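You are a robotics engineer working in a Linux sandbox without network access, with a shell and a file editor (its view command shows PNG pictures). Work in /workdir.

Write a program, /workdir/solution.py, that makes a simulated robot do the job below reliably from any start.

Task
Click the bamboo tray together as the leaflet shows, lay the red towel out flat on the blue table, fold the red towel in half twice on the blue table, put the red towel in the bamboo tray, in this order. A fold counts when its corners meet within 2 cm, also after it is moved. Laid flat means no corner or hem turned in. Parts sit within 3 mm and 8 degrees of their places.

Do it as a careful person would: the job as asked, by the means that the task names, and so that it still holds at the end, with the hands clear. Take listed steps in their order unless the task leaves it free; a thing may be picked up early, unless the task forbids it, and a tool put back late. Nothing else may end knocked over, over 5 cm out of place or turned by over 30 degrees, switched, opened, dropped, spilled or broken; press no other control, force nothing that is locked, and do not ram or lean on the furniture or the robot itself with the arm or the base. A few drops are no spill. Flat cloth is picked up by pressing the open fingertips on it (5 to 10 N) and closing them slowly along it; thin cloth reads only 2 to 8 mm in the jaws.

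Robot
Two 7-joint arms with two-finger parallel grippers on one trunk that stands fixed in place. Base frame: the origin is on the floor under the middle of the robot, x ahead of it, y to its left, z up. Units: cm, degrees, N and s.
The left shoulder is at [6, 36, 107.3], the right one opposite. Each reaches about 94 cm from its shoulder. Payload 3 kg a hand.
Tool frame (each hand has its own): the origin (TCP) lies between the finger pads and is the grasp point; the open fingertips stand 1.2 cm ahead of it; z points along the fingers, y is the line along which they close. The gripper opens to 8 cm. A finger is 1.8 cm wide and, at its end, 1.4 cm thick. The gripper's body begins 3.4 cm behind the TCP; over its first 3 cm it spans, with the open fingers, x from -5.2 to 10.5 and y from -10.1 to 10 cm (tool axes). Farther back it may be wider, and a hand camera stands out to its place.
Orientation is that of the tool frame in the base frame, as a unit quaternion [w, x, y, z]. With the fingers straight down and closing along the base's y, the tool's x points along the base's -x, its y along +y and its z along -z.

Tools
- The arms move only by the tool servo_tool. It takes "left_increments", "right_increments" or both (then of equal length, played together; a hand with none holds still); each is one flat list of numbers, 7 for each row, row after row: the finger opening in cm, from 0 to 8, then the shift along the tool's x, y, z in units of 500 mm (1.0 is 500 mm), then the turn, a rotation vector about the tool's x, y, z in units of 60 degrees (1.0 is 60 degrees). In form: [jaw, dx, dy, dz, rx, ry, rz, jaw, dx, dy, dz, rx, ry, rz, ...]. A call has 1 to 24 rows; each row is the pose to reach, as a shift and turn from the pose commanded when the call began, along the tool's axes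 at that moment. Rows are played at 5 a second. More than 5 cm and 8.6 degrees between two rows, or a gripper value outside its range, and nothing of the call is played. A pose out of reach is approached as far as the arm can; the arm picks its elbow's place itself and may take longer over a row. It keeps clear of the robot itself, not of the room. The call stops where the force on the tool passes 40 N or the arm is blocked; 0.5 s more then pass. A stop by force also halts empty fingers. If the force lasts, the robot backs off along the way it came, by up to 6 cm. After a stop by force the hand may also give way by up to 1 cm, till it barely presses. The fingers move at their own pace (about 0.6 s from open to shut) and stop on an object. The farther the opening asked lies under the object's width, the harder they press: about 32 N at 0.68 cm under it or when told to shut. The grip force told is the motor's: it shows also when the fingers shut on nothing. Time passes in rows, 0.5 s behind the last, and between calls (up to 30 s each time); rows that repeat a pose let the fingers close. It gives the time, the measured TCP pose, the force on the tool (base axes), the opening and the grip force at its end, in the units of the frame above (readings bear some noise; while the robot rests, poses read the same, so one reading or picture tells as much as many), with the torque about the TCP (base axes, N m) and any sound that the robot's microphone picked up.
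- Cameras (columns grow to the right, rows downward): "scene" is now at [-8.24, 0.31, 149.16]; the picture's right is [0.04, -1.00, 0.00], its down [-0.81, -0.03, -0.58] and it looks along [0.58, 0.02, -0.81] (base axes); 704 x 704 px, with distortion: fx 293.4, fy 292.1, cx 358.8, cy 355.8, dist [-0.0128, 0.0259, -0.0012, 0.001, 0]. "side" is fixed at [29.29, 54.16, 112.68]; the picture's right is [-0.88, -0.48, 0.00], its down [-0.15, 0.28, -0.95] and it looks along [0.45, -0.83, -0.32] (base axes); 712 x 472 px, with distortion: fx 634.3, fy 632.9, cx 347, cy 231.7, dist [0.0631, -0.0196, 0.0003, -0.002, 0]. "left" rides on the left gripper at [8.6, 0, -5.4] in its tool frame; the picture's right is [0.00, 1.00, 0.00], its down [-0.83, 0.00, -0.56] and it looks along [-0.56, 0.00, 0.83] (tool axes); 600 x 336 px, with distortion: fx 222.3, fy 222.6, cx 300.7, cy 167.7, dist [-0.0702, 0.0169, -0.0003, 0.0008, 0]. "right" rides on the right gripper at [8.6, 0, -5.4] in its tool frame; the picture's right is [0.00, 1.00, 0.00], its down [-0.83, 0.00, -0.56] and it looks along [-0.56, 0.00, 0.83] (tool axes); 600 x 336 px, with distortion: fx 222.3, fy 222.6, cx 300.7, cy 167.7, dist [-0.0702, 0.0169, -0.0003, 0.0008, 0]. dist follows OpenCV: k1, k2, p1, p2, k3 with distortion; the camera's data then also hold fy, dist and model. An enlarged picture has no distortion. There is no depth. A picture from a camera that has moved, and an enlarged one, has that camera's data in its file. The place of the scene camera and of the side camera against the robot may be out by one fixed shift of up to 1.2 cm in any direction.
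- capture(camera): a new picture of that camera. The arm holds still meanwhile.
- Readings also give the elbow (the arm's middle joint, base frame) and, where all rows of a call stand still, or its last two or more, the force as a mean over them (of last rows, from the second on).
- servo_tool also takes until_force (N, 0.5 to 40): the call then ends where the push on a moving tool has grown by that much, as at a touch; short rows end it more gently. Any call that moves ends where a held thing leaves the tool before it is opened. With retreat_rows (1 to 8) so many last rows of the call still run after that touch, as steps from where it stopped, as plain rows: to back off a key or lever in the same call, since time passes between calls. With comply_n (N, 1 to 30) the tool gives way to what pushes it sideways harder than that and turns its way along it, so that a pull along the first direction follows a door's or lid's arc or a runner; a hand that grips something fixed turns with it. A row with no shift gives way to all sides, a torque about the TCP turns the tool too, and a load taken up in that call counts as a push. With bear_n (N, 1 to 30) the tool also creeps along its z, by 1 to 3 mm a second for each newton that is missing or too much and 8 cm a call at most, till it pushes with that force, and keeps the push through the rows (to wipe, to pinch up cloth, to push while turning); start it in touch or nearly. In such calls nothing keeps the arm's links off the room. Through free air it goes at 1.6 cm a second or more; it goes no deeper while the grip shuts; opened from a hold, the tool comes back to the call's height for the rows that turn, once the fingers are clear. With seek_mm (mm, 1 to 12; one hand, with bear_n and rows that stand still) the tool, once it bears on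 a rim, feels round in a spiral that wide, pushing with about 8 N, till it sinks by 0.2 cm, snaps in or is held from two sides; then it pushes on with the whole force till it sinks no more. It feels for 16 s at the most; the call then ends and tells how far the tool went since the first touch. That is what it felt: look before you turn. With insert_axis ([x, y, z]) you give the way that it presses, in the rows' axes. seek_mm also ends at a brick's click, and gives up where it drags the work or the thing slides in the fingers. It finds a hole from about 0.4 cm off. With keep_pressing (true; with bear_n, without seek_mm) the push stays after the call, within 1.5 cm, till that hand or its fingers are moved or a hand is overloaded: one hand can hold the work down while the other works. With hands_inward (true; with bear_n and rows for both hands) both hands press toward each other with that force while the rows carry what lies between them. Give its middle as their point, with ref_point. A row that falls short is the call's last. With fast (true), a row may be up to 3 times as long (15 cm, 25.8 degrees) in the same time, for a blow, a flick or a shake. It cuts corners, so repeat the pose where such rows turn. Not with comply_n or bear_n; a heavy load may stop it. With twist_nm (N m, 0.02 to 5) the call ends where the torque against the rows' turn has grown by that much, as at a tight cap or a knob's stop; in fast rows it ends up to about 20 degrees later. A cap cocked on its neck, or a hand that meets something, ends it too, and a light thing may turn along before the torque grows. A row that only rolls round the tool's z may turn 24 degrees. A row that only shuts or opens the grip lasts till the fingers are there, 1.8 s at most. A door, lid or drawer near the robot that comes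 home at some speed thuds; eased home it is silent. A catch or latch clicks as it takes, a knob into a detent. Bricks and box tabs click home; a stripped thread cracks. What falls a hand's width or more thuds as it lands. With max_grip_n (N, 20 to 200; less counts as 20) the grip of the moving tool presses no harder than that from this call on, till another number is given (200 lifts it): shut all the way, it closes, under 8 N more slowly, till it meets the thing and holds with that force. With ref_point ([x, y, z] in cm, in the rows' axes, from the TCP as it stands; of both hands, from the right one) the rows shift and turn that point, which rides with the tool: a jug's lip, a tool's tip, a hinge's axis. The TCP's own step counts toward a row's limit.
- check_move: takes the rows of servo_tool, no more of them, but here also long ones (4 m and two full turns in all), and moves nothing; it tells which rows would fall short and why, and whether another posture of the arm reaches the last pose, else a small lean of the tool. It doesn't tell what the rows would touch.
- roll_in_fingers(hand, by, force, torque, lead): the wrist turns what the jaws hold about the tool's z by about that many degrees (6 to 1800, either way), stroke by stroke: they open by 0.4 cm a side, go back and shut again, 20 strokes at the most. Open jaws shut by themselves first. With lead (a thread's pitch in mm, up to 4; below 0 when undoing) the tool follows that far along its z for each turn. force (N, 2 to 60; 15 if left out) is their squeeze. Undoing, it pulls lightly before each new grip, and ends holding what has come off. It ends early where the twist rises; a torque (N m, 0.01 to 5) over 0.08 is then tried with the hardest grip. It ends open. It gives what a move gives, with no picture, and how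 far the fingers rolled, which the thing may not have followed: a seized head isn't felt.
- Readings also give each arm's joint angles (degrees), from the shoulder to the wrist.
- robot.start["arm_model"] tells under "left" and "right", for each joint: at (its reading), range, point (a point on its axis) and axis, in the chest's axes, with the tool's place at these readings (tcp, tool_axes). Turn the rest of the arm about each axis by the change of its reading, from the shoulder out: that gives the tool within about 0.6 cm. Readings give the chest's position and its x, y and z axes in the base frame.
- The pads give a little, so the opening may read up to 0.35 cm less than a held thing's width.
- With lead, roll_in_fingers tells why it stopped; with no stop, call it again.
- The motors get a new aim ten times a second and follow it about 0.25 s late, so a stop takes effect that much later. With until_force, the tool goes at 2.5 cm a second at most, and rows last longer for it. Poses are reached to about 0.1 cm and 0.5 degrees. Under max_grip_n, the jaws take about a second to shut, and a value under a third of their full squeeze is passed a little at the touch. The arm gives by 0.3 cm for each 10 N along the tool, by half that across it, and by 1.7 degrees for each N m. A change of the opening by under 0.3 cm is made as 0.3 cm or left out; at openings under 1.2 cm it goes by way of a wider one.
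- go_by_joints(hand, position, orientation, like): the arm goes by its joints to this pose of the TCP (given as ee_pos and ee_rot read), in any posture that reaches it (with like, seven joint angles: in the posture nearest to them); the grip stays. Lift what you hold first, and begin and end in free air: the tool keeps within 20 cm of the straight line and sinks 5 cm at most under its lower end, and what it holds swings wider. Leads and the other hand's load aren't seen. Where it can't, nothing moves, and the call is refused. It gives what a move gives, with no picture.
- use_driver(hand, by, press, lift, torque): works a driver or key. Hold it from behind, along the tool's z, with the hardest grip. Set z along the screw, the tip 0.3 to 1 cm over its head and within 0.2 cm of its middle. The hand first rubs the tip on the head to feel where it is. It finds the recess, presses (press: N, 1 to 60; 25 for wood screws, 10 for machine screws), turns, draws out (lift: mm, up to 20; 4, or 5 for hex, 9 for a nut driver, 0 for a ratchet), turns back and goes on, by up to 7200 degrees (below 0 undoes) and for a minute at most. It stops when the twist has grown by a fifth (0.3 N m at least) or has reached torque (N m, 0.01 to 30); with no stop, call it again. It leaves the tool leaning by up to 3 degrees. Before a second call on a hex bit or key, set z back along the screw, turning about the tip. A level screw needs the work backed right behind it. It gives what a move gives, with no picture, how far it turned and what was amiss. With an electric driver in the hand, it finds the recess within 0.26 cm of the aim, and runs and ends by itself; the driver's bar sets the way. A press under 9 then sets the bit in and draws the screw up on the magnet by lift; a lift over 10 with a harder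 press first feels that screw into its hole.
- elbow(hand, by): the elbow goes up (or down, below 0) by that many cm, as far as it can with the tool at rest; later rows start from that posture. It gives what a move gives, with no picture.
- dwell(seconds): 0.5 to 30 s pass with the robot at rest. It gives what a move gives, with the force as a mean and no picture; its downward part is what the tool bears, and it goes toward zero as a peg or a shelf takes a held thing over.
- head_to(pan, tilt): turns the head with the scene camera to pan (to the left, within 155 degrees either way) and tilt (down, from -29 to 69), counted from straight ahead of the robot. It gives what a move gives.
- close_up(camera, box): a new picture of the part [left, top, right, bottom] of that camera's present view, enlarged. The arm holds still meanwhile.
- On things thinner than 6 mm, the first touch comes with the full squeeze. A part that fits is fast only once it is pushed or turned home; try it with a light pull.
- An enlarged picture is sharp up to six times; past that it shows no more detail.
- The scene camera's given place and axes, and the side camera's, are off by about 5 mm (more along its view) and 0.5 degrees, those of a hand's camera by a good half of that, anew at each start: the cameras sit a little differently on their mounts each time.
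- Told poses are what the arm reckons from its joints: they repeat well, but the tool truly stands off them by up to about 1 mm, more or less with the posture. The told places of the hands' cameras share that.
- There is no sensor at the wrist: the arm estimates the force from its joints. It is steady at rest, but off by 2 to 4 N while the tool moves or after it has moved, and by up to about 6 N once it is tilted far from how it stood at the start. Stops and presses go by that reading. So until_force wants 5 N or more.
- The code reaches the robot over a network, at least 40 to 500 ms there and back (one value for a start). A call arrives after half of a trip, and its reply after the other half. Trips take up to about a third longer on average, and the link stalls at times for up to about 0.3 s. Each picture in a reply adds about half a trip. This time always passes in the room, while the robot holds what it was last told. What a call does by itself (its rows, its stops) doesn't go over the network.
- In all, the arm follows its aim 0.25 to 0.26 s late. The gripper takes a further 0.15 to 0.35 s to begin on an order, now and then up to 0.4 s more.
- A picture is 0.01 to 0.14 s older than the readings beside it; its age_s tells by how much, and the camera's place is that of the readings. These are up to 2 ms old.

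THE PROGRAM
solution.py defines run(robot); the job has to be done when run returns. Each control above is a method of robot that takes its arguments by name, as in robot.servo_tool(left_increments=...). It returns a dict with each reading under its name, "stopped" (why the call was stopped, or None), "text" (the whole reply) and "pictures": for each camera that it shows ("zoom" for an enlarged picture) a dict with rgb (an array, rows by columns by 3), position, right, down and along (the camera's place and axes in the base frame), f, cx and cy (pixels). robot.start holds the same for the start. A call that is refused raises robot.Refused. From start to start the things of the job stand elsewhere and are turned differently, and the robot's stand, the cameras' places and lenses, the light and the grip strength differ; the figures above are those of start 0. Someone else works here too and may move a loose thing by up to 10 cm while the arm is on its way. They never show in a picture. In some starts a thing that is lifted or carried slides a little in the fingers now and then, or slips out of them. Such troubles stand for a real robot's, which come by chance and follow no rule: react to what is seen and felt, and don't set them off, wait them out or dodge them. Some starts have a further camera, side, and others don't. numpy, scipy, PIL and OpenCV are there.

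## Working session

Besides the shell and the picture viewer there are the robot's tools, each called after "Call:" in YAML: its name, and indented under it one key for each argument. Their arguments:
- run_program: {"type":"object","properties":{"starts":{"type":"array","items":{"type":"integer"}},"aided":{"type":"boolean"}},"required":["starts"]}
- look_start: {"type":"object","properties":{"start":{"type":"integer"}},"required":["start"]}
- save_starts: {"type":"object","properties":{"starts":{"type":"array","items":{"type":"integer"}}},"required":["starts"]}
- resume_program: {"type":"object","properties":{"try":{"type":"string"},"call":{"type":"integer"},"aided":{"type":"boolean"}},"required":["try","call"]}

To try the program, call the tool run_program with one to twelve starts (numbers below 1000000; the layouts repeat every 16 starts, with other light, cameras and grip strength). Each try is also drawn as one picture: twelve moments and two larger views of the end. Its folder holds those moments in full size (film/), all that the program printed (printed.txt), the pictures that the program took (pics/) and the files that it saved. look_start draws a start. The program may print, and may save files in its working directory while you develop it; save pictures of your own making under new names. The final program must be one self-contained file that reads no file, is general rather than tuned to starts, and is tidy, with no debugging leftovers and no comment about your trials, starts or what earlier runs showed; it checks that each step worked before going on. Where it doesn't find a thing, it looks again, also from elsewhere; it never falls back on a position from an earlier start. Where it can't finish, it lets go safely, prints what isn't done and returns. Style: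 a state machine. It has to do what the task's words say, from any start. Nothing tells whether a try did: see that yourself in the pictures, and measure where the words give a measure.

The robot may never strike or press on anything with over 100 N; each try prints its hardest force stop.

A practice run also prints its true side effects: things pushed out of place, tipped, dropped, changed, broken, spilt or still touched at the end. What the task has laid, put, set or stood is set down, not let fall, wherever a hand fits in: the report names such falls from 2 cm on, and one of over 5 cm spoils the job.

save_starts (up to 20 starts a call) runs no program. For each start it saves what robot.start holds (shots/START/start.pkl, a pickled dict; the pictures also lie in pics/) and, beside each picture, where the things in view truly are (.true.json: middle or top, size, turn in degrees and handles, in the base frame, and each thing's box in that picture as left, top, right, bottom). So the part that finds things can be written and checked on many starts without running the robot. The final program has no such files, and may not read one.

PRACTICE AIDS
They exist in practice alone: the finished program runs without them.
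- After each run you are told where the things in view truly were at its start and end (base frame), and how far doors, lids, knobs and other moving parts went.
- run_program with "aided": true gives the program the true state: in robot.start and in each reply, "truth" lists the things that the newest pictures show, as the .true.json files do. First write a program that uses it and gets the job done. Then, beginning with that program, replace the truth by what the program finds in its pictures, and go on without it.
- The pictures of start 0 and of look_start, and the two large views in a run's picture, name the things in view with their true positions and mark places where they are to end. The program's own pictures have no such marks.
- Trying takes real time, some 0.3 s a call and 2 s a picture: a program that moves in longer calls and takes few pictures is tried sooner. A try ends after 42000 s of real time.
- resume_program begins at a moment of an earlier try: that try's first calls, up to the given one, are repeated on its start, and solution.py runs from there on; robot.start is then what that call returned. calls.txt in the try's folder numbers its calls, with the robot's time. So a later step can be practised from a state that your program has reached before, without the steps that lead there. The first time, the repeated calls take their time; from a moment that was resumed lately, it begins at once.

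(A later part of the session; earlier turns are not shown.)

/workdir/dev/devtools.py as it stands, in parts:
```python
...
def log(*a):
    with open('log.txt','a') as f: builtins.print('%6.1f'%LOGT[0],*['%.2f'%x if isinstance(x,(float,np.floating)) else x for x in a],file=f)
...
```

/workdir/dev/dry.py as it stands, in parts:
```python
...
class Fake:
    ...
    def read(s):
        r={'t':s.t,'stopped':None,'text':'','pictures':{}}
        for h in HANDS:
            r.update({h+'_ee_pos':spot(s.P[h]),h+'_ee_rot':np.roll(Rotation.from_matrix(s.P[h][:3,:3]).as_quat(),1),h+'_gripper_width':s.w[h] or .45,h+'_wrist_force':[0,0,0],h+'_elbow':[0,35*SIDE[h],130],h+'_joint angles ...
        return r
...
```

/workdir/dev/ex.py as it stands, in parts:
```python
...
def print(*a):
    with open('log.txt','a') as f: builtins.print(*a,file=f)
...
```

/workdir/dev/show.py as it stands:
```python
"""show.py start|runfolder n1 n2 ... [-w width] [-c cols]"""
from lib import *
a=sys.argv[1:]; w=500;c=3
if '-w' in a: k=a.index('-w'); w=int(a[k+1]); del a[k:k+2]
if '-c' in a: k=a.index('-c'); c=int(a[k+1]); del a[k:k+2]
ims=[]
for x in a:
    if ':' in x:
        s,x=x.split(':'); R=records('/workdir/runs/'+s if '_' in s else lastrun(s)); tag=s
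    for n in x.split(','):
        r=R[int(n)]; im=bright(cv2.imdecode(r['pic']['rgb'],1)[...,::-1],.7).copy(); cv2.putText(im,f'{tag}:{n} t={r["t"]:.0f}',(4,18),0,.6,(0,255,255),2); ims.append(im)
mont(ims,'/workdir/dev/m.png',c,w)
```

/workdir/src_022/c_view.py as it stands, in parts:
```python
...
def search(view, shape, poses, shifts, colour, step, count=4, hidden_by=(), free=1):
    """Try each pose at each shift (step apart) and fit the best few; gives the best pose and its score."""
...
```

View /workdir/dev/m.png

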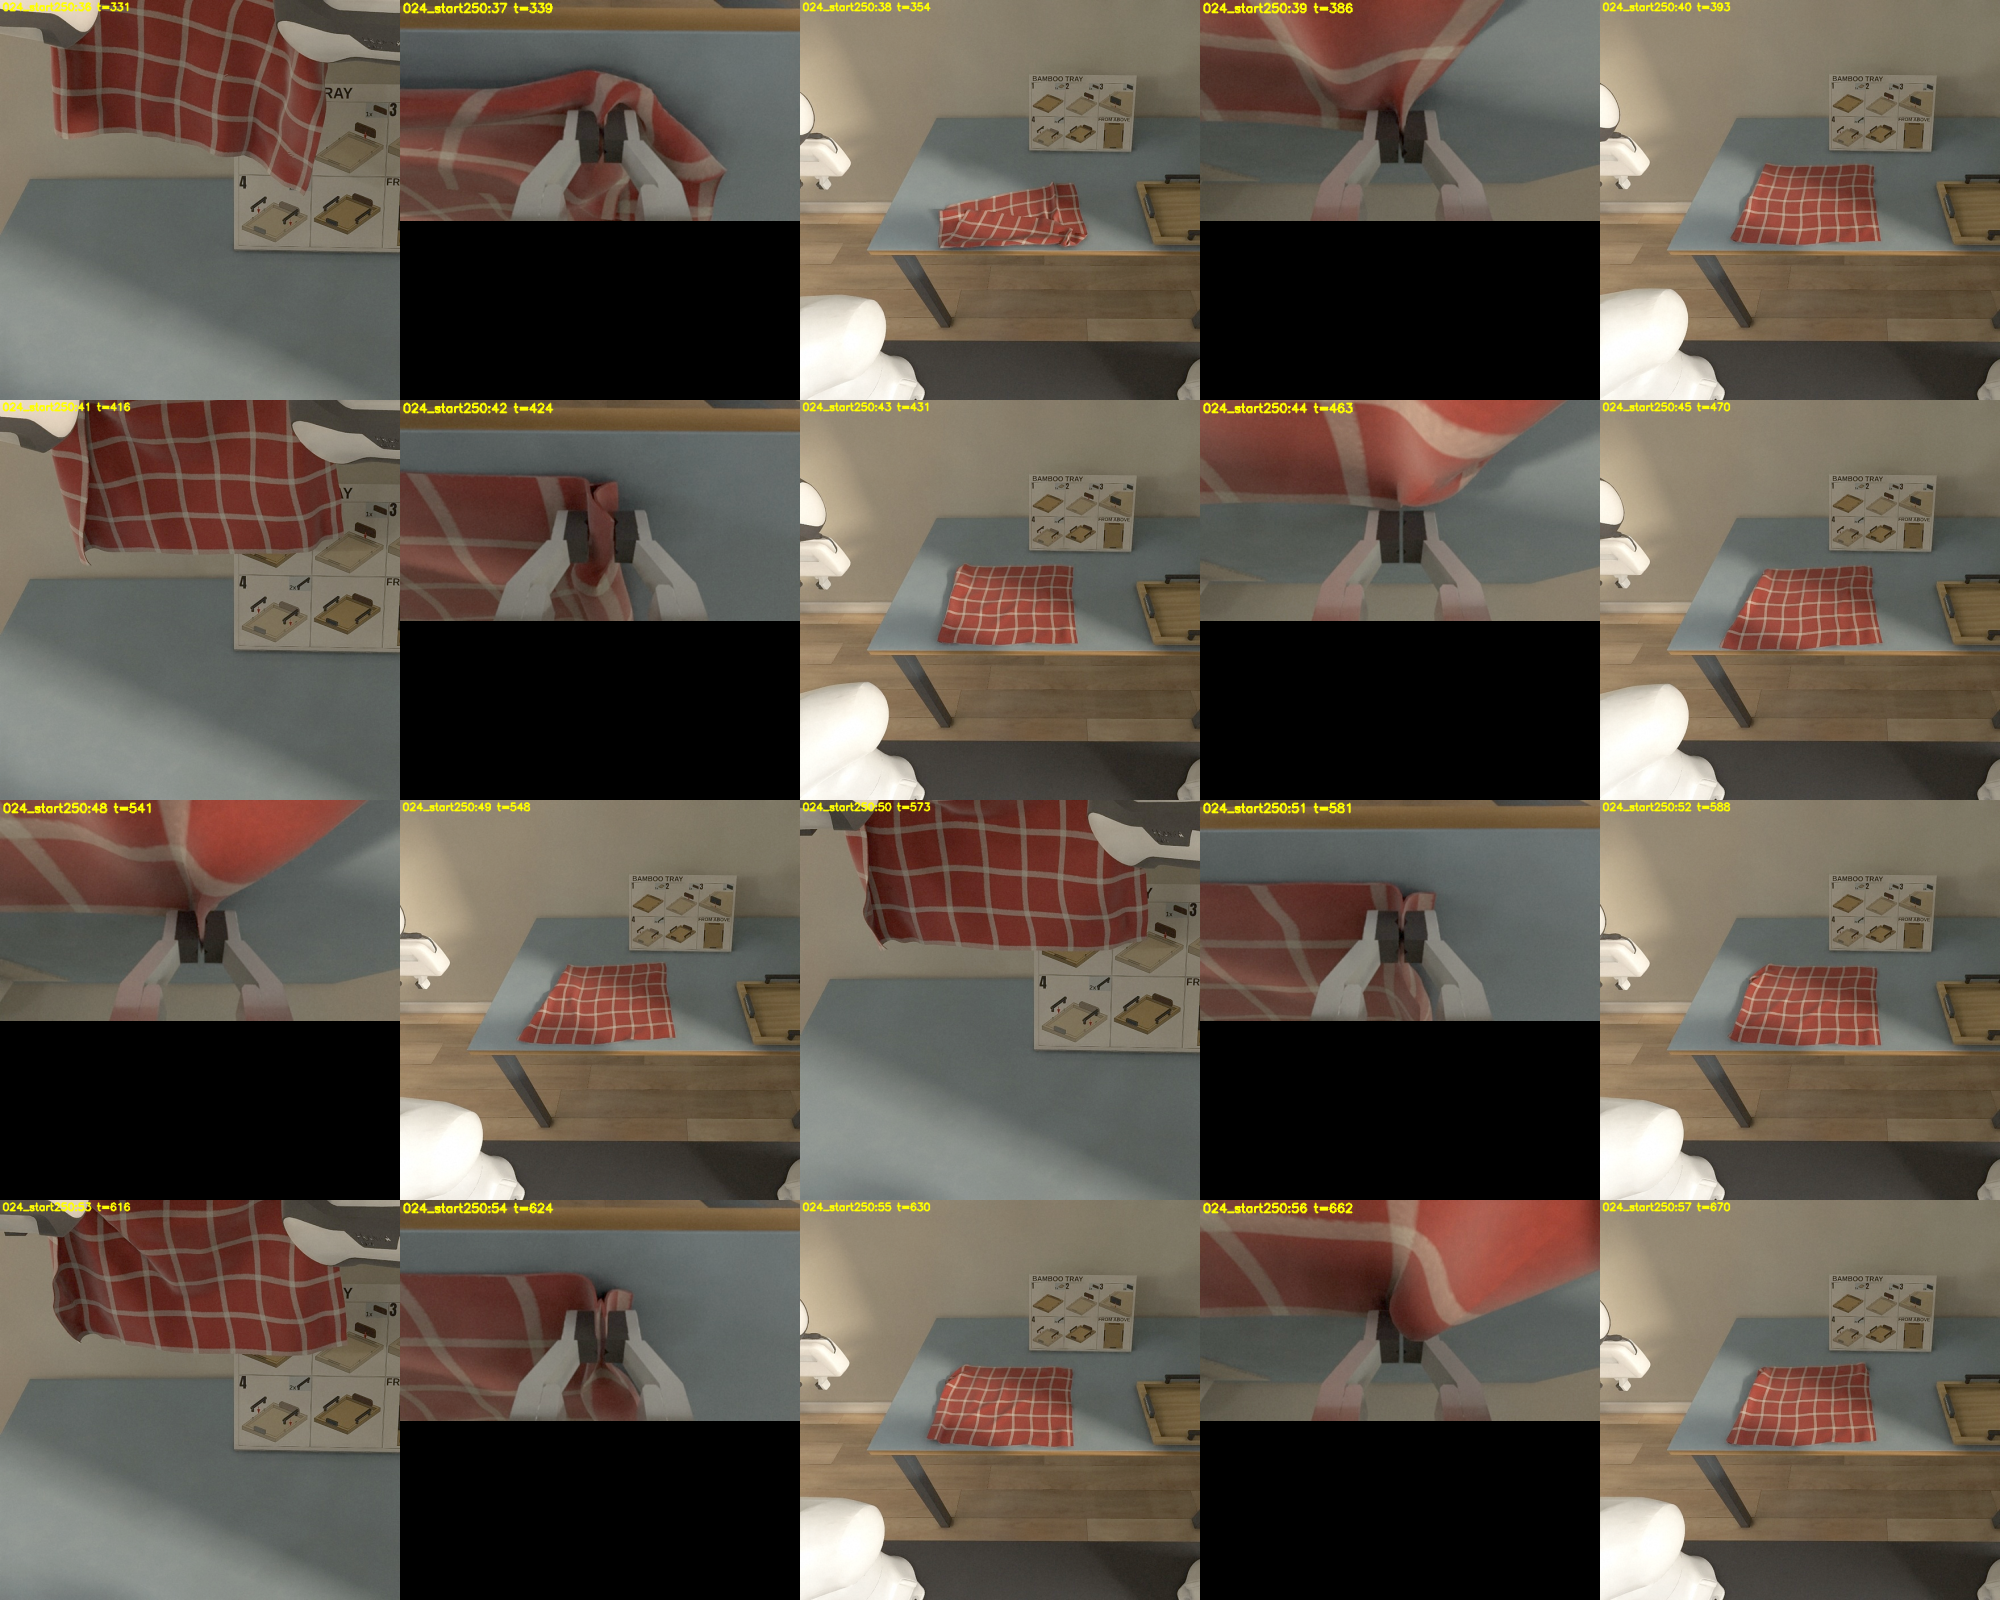

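```bash
cd /workdir/dev; cat > gaps.py <<'E'
"""gaps.py run starts: true corners relative to the first, through the folds"""
import sys,re,glob,numpy as np
np.set_printoptions(precision=1,suppress=True,linewidth=200,floatmode='fixed')
for s in sys.argv[2:]:
    print('##',s)
    for l in open(f'/workdir/runs/{sys.argv[1]}_start{s}/log.txt'):
        w=l[7:].split()
        if not w: continue
        if w[0]=='==' and w[1] in('fold','fold_again','stow'): print(w[1])
        if w[0]=='crease': print('  ',l[7:].strip())
        m=re.search(r'\[((?:-?[\d.]+, ){11}-?[\d.]+)\].*GAPS (.*)',l)
        if m:
            C=np.array(eval(m[1])).reshape(4,3); g=[x for x in eval(m[2]) if x<8]
            if len(g)==6: print('  %-5s'%w[0],w[1] if w[0] in('peek','out','FINAL') else '  ',C[0],*(C[1:]-C[0]),max(g))
            elif len(g)==2: print('  %-5s'%w[0],w[1] if w[0] in('peek','out') else '  ',C[0],C[3]-C[0],C[1],C[2]-C[1])
E
python3 gaps.py 024 241 242 243 244 246
```

```text
## 241
fold
   crease Hold([54.25 17.97 74.95] way -10 span 31.5 (180, 180) lean [-18.71   3.29]) bow 0.53
  peek  36 [31.0  9.2 74.1] [1.1 1.9 0.0] [66.5 11.9 74.1] [ 1.2 -0.4  0.1]
  seen     [30.9  9.1 74.1] [1.0 2.0 0.0] [66.3 12.2 74.1] [ 1.2 -0.4  0.1]
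  seen     [27.7  9.4 73.0] [0.9 1.5 0.8] [63.0 10.2 74.1] [ 1.1 -0.4  0.1]
fold_again
  peek  39 [28.6  8.4 77.7] [ 0.3  2.0 -0.6] [62.1 10.0 74.1] [ 1.1 -0.5  0.1]
  out   40 [58.1  8.3 91.2] [ 0.0  1.9 -0.7] [34.3 11.1 74.3] [-0.3  0.0 -0.2]
  peek  41 [35.4  9.1 78.5] [-1.2  2.0 -4.2] [-1.5  2.1 -4.4] [ 0.5  1.8 -0.6] 5.1
  seen     [33.7  9.9 74.4] [ 0.5  1.2 -0.1] [ 0.2  1.3 -0.3] [0.9 1.3 0.0] 1.6
  seen     [28.2  9.5 74.3] [ 0.4  1.2 -0.3] [ 0.2  1.3 -0.9] [0.7 1.3 0.0] 1.6
stow
  seen     [28.2  9.5 74.3] [ 0.4  1.2 -0.3] [ 0.2  1.3 -0.9] [0.7 1.3 0.0] 1.6
stow
  peek  49 [28.9  8.8 77.4] [ 0.3  1.1 -0.4] [ 0.0  1.1 -0.4] [ 0.3  1.4 -0.1] 1.4
  peek  50 [ 39.0 -23.7  80.4] [ 0.1  1.1 -0.6] [-0.1  1.1 -0.4] [ 0.1  1.4 -0.3] 1.4
## 242
fold
   crease Hold([64.27 24.5  74.95] way 0 span 31.2 (180, 180) lean [-19.  -0.]) bow 0.50
  peek  36 [41.9 18.6 74.1] [0.7 0.3 0.1] [77.5 19.0 74.1] [ 0.6 -0.2  0.1]
  seen     [41.9 18.6 74.1] [0.7 0.4 0.1] [77.5 19.0 74.1] [ 0.7 -0.3  0.1]
  seen     [38.3 18.7 73.3] [0.6 0.3 0.8] [73.7 18.1 74.1] [ 0.7 -0.3  0.1]
fold_again
  peek  39 [38.7 17.9 76.5] [ 0.2  0.4 -0.1] [73.0 18.2 74.1] [ 0.5 -0.2  0.1]
  out   40 [68.4 18.0 90.4] [ 0.1  0.4 -0.4] [43.9 18.9 74.3] [-0.2 -0.1 -0.2]
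  peek  41 [45.6 18.1 77.9] [-1.8  0.8 -3.6] [-2.0  0.8 -3.8] [ 0.3  0.4 -0.2] 4.4
  seen     [44.0 18.6 74.4] [-0.2  0.3 -0.2] [-0.4  0.3 -0.3] [0.8 0.3 0.1] 1.3
  seen     [39.4 18.4 74.4] [-0.2  0.3 -0.2] [-0.4  0.2 -0.3] [0.8 0.3 0.2] 1.3
stow
  seen     [39.4 18.4 74.4] [-0.2  0.3 -0.2] [-0.4  0.2 -0.3] [0.8 0.3 0.2] 1.3
stow
  peek  49 [39.5 17.9 76.1] [-0.1  0.3 -0.1] [-0.3  0.2 -0.1] [ 0.4  0.4 -0.3] 0.8
  peek  50 [ 49.2 -14.4  79.1] [-0.1  0.3  0.0] [-0.2  0.2  0.1] [ 0.2  0.4 -0.5] 0.7
  seen     [ 46.3 -14.3  75.0] [-0.8  0.3 -0.1] [-1.1  0.3 -0.3] [1.3 0.4 0.2] 2.5
  FINAL 52 [ 46.3 -14.3  75.0] [-0.8  0.3 -0.1] [-1.1  0.3 -0.3] [1.3 0.4 0.2] 2.5
## 243
fold
   crease Hold([61.21 13.7  74.95] way 1 span 30.8 (180, 180) lean [-19.    -0.34]) bow 0.56
  peek  57 [42.1 18.6 74.1] [0.4 0.2 0.2] [77.4 18.9 74.1] [ 0.3 -0.3  0.1]
  seen     [42.1 18.5 74.1] [0.4 0.2 0.2] [77.4 18.9 74.1] [ 0.3 -0.3  0.1]
  seen     [38.6 18.7 73.2] [0.2 0.2 0.8] [73.7 17.8 74.1] [ 0.3 -0.2  0.1]
fold_again
  peek  60 [38.7 17.9 76.5] [0.1 0.3 0.0] [72.9 17.8 74.1] [ 0.3 -0.2  0.1]
  out   61 [68.5 18.0 90.6] [ 0.2  0.3 -0.3] [44.4 18.9 74.3] [-0.1 -0.2 -0.2]
  peek  62 [46.2 18.2 77.9] [-2.1  0.8 -3.6] [-2.1  0.5 -3.8] [ 0.2  0.3 -0.1] 4.4
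  seen     [44.7 18.7 74.4] [-0.5  0.3 -0.1] [-0.6  0.0 -0.3] [0.5 0.2 0.3] 1.3
  seen     [39.6 18.5 74.4] [-0.5  0.2 -0.2] [-0.5  0.0 -0.3] [0.6 0.3 0.3] 1.3
stow
  seen     [39.6 18.5 74.4] [-0.5  0.2 -0.2] [-0.5  0.0 -0.3] [0.6 0.3 0.3] 1.3
stow
  peek  70 [39.5 18.1 76.1] [-0.2  0.1  0.2] [-0.1  0.0 -0.1] [ 0.4  0.3 -0.1] 0.7
  peek  71 [ 49.5 -14.3  78.9] [-0.2  0.2  0.3] [-0.2  0.0  0.0] [ 0.2  0.4 -0.3] 0.7
  seen     [ 46.9 -13.9  75.0] [-0.9  0.1 -0.2] [-1.0  0.1 -0.3] [1.0 0.3 0.3] 2.1
  FINAL 73 [ 46.9 -13.9  75.0] [-0.9  0.1 -0.2] [-1.0  0.1 -0.3] [1.0 0.3 0.3] 2.1
## 244
fold
   crease Hold([55.2   9.69 74.95] way 0 span 31.3 (180, 180) lean [-19.    -0.07]) bow -0.62
  peek  64 [73.7 14.9 74.2] [-0.8 -0.2 -0.1] [38.5 15.4 74.3] [-0.9 -0.8 -0.2]
  seen     [73.7 14.9 74.2] [-0.8 -0.2 -0.1] [38.5 15.5 74.3] [-0.9 -0.9 -0.2]
  seen     [69.7 15.9 74.2] [-0.7 -0.2 -0.1] [34.5 15.3 74.3] [-0.8 -0.9 -0.7]
fold_again
  peek  67 [68.6 16.5 74.2] [-0.5 -0.4 -0.1] [34.2 14.5 76.3] [-0.3 -0.8  0.2]
  out   68 [39.5 17.7 74.1] [ 0.3 -0.5  0.2] [64.1 14.8 90.0] [-0.1 -0.9  0.4]
  peek  69 [38.9 17.6 74.1] [ 2.6 -0.8  3.4] [ 2.3 -1.6  3.6] [ 0.3 -0.4  0.2] 4.6
  seen     [38.9 17.6 74.2] [ 1.9 -0.3  0.5] [ 1.2 -1.1  0.3] [ 0.3 -0.4  0.1] 2.0
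  seen     [33.8 17.6 73.4] [ 1.7 -0.3  1.4] [ 1.0 -1.1  1.1] [ 0.1 -0.4  0.9] 2.2
stow
  seen     [33.8 17.6 73.4] [ 1.7 -0.3  1.4] [ 1.0 -1.1  1.1] [ 0.1 -0.4  0.9] 2.2
stow
## 246
fold
   crease Hold([59.61 15.25 74.95] way 0 span 31.3 (180, 180) lean [-19.  -0.]) bow -0.62
  peek  55 [79.8 17.8 74.1] [-1.9  0.0  1.4] [44.5 19.0 74.1] [-0.9 -0.2  0.5]
  seen     [79.8 17.8 74.1] [-1.9  0.0  1.4] [44.6 19.0 74.1] [-1.0 -0.2  0.6]
  seen     [75.2 18.4 74.1] [-1.9 -0.1  1.4] [39.9 18.9 74.0] [-1.0 -0.3  0.6]
fold_again
  peek  58 [74.6 18.4 74.1] [-1.9  0.0  1.4] [39.9 18.6 75.3] [-1.1 -0.5  1.2]
  out   59 [42.4 18.2 74.9] [ 1.7  0.9 -0.8] [69.0 18.8 88.6] [-0.2 -0.5  1.6]
  peek  60 [41.4 18.0 74.9] [4.0 1.2 1.4] [3.0 0.7 2.8] [ 1.7  1.1 -0.8] 4.4
  seen     [41.4 18.1 74.8] [ 3.2  1.4 -0.3] [2.1 1.0 0.6] [ 1.6  1.1 -0.7] 3.5
  seen     [38.3 18.4 74.4] [3.3 1.3 0.1] [2.1 0.9 0.8] [ 1.7  1.1 -0.4] 3.5
stow
  seen     [38.3 18.4 74.4] [3.3 1.3 0.1] [2.1 0.9 0.8] [ 1.7  1.1 -0.4] 3.5
stow
  peek  68 [38.5 17.8 76.6] [ 2.3  1.7 -2.0] [ 1.3  1.2 -1.1] [ 1.3  1.3 -1.3] 3.5
  peek  69 [ 48.7 -14.7  79.8] [ 1.0  1.7 -2.8] [ 0.6  1.3 -1.5] [ 0.5  1.4 -1.7] 3.4
```

```bash
cd /workdir/dev; python3 show.py 024_start242:41,42,49,50,52 024_start246:53,54,55,56,57 024_start241:34,35,36,37,50 -w 400 -c 5; ls ../runs/024_start242 ../runs/024_start242/film
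```

```text
../runs/024_start242:
calls.txt
film
film.png
held.pkl
log.txt
pics
printed.txt
seat.pkl
solution.py
views.pkl

../runs/024_start242/film:
00_0s.png
01_26s.png
02_53s.png
03_78s.png
04_108s.png
05_138s.png
06_165s.png
07_208s.png
08_270s.png
09_340s.png
10_402s.png
11_476s.png
```

View /workdir/dev/m.png

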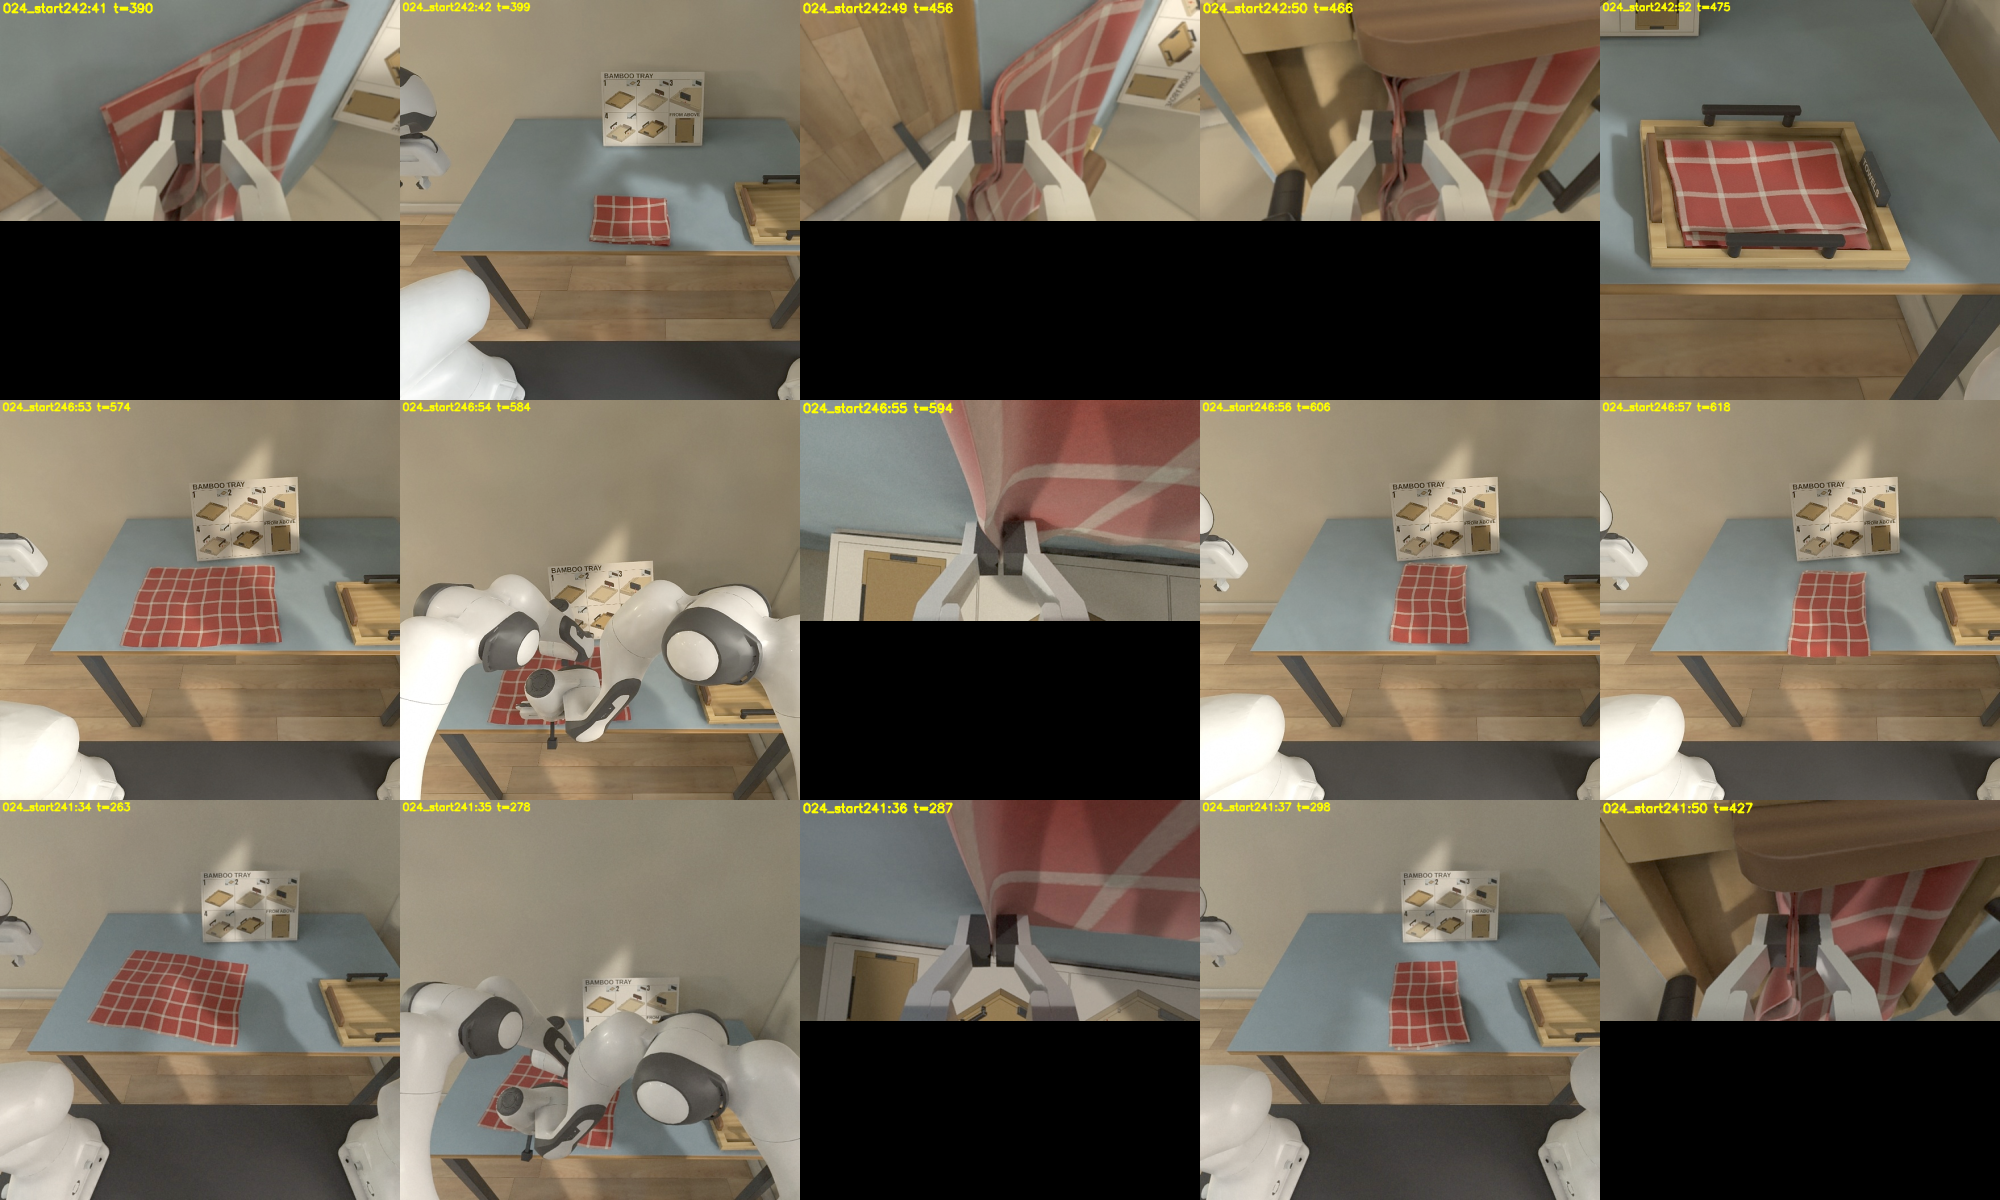

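```bash
cd /workdir/dev; python3 - <<'E'
import glob,re,numpy as np
np.set_printoptions(precision=1,suppress=True,linewidth=200,floatmode='fixed')
for d in sorted(glob.glob('/workdir/runs/0*_start*')):
    try: L=open(d+'/log.txt').read().split('\n')
    except: continue
    for i,l in enumerate(L):
        if l[7:].strip().startswith('crease'):
            P=[];C=None
            for m in L[i+1:i+14]:
                if m[7:].strip().startswith('pinch'): P.append('/'.join(re.findall(r'\), ([\d.]+)\)',m)))
                q=re.search(r'seen.*true \[((?:-?[\d.]+, ){11}-?[\d.]+)\]',m)
                if q: C=np.array(eval(q[1])).reshape(4,3); break
            if C is None: continue
            pairs=[(0,3),(1,2)]; pairs.sort(key=lambda p:C[p[0],0])
            out=[]
            for a,b in pairs:
                if C[a,2]>C[b,2]: a,b=b,a
                out.append(C[b]-C[a])
            prev=[m for m in L[max(0,i-6):i] if 'slack' in m]
            print(d[14:],P,'near',out[0],'far',out[1],re.search(r'way \S+',l)[0],l.split('bow')[-1] if 'bow' in l else '',prev[-1].split('slack')[1] if prev else '')
E
python3 show.py 024_start246:53,56 024_start241:34,37 -w 900 -c 2
```

```text
021_start12 ['0.28/0.24'] near [0.7 0.4 0.1] far [ 0.6 -0.2  0.1] way 1  0.69  [-0.35 -0.11  0.11 -0.38 -0.88 -0.12] 0
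021_start14 ['0.23/0.26'] near [0.8 0.3 0.1] far [ 0.6 -0.2  0.1] way -7  0.36  [-0.34 -0.24 -0.3  -0.41 -0.88 -0.2 ] 0
022_start0 ['0.24/0.24'] near [1.0 0.5 0.1] far [ 0.8 -0.1  0.1] way 1  0.25  [ 0.12  0.4   0.14 -0.36 -0.61  0.38] 0
022_start1 ['0.32/0.24'] near [0.7 0.4 0.1] far [ 0.6 -0.2  0.1] way -10  0.48  [-0.46 -0.37 -0.32 -0.53 -0.94 -0.64] 0
022_start5 ['0.24/0.24'] near [0.5 0.3 0.1] far [ 0.1 -0.2  0.1] way -2  0.59  [-0.41 -0.11 -0.1  -0.39 -0.64  0.11] 0
022_start7 ['0.23/0.23'] near [2.2 3.6 0.5] far [ 2.6 -0.1  0.0] way 1  0.19  [ 0.15 -0.11  0.64 -0.87 -0.13  0.12] 1
022_start8 ['0.49/0.23'] near [0.4 0.1 0.1] far [0.5 3.2 0.0] way -0  0.31  [-0.11  0.39  0.63 -0.36 -0.85 -0.6 ] 0
022_start9 ['0.22/0.28'] near [1.2 0.4 0.0] far [ 1.3 -0.1  0.0] way 1  0.31  [-0.35  0.65  0.39 -0.11 -0.87 -0.37] 0
024_start241 ['0.24/0.44'] near [1.0 2.0 0.0] far [ 1.2 -0.4  0.1] way -10  0.53  [-0.5  -0.37 -0.16 -0.48 -0.94 -0.83] 0
024_start242 ['0.25/0.47'] near [0.7 0.4 0.1] far [ 0.7 -0.3  0.1] way 0  0.50  [-0.36 -0.1  -0.35 -0.35 -0.85 -0.6 ] 0
024_start243 ['0.24/0.24'] near [0.4 0.2 0.2] far [ 0.3 -0.3  0.1] way 1  0.56  [ 0.63  0.12  0.1  -0.11 -0.12  0.11] 1
024_start244 ['0.23/0.0', '0.23'] near [0.9 0.9 0.2] far [0.8 0.2 0.1] way 0  -0.62  [ 0.15  0.65  0.65 -0.61 -0.85 -0.6 ] 0
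024_start246 ['0.22/0.25'] near [-1.0 -0.2  0.6] far [-1.9  0.0  1.4] way 0  -0.62  [ 0.37  0.4   0.37 -0.11 -0.85 -0.61] 0
```

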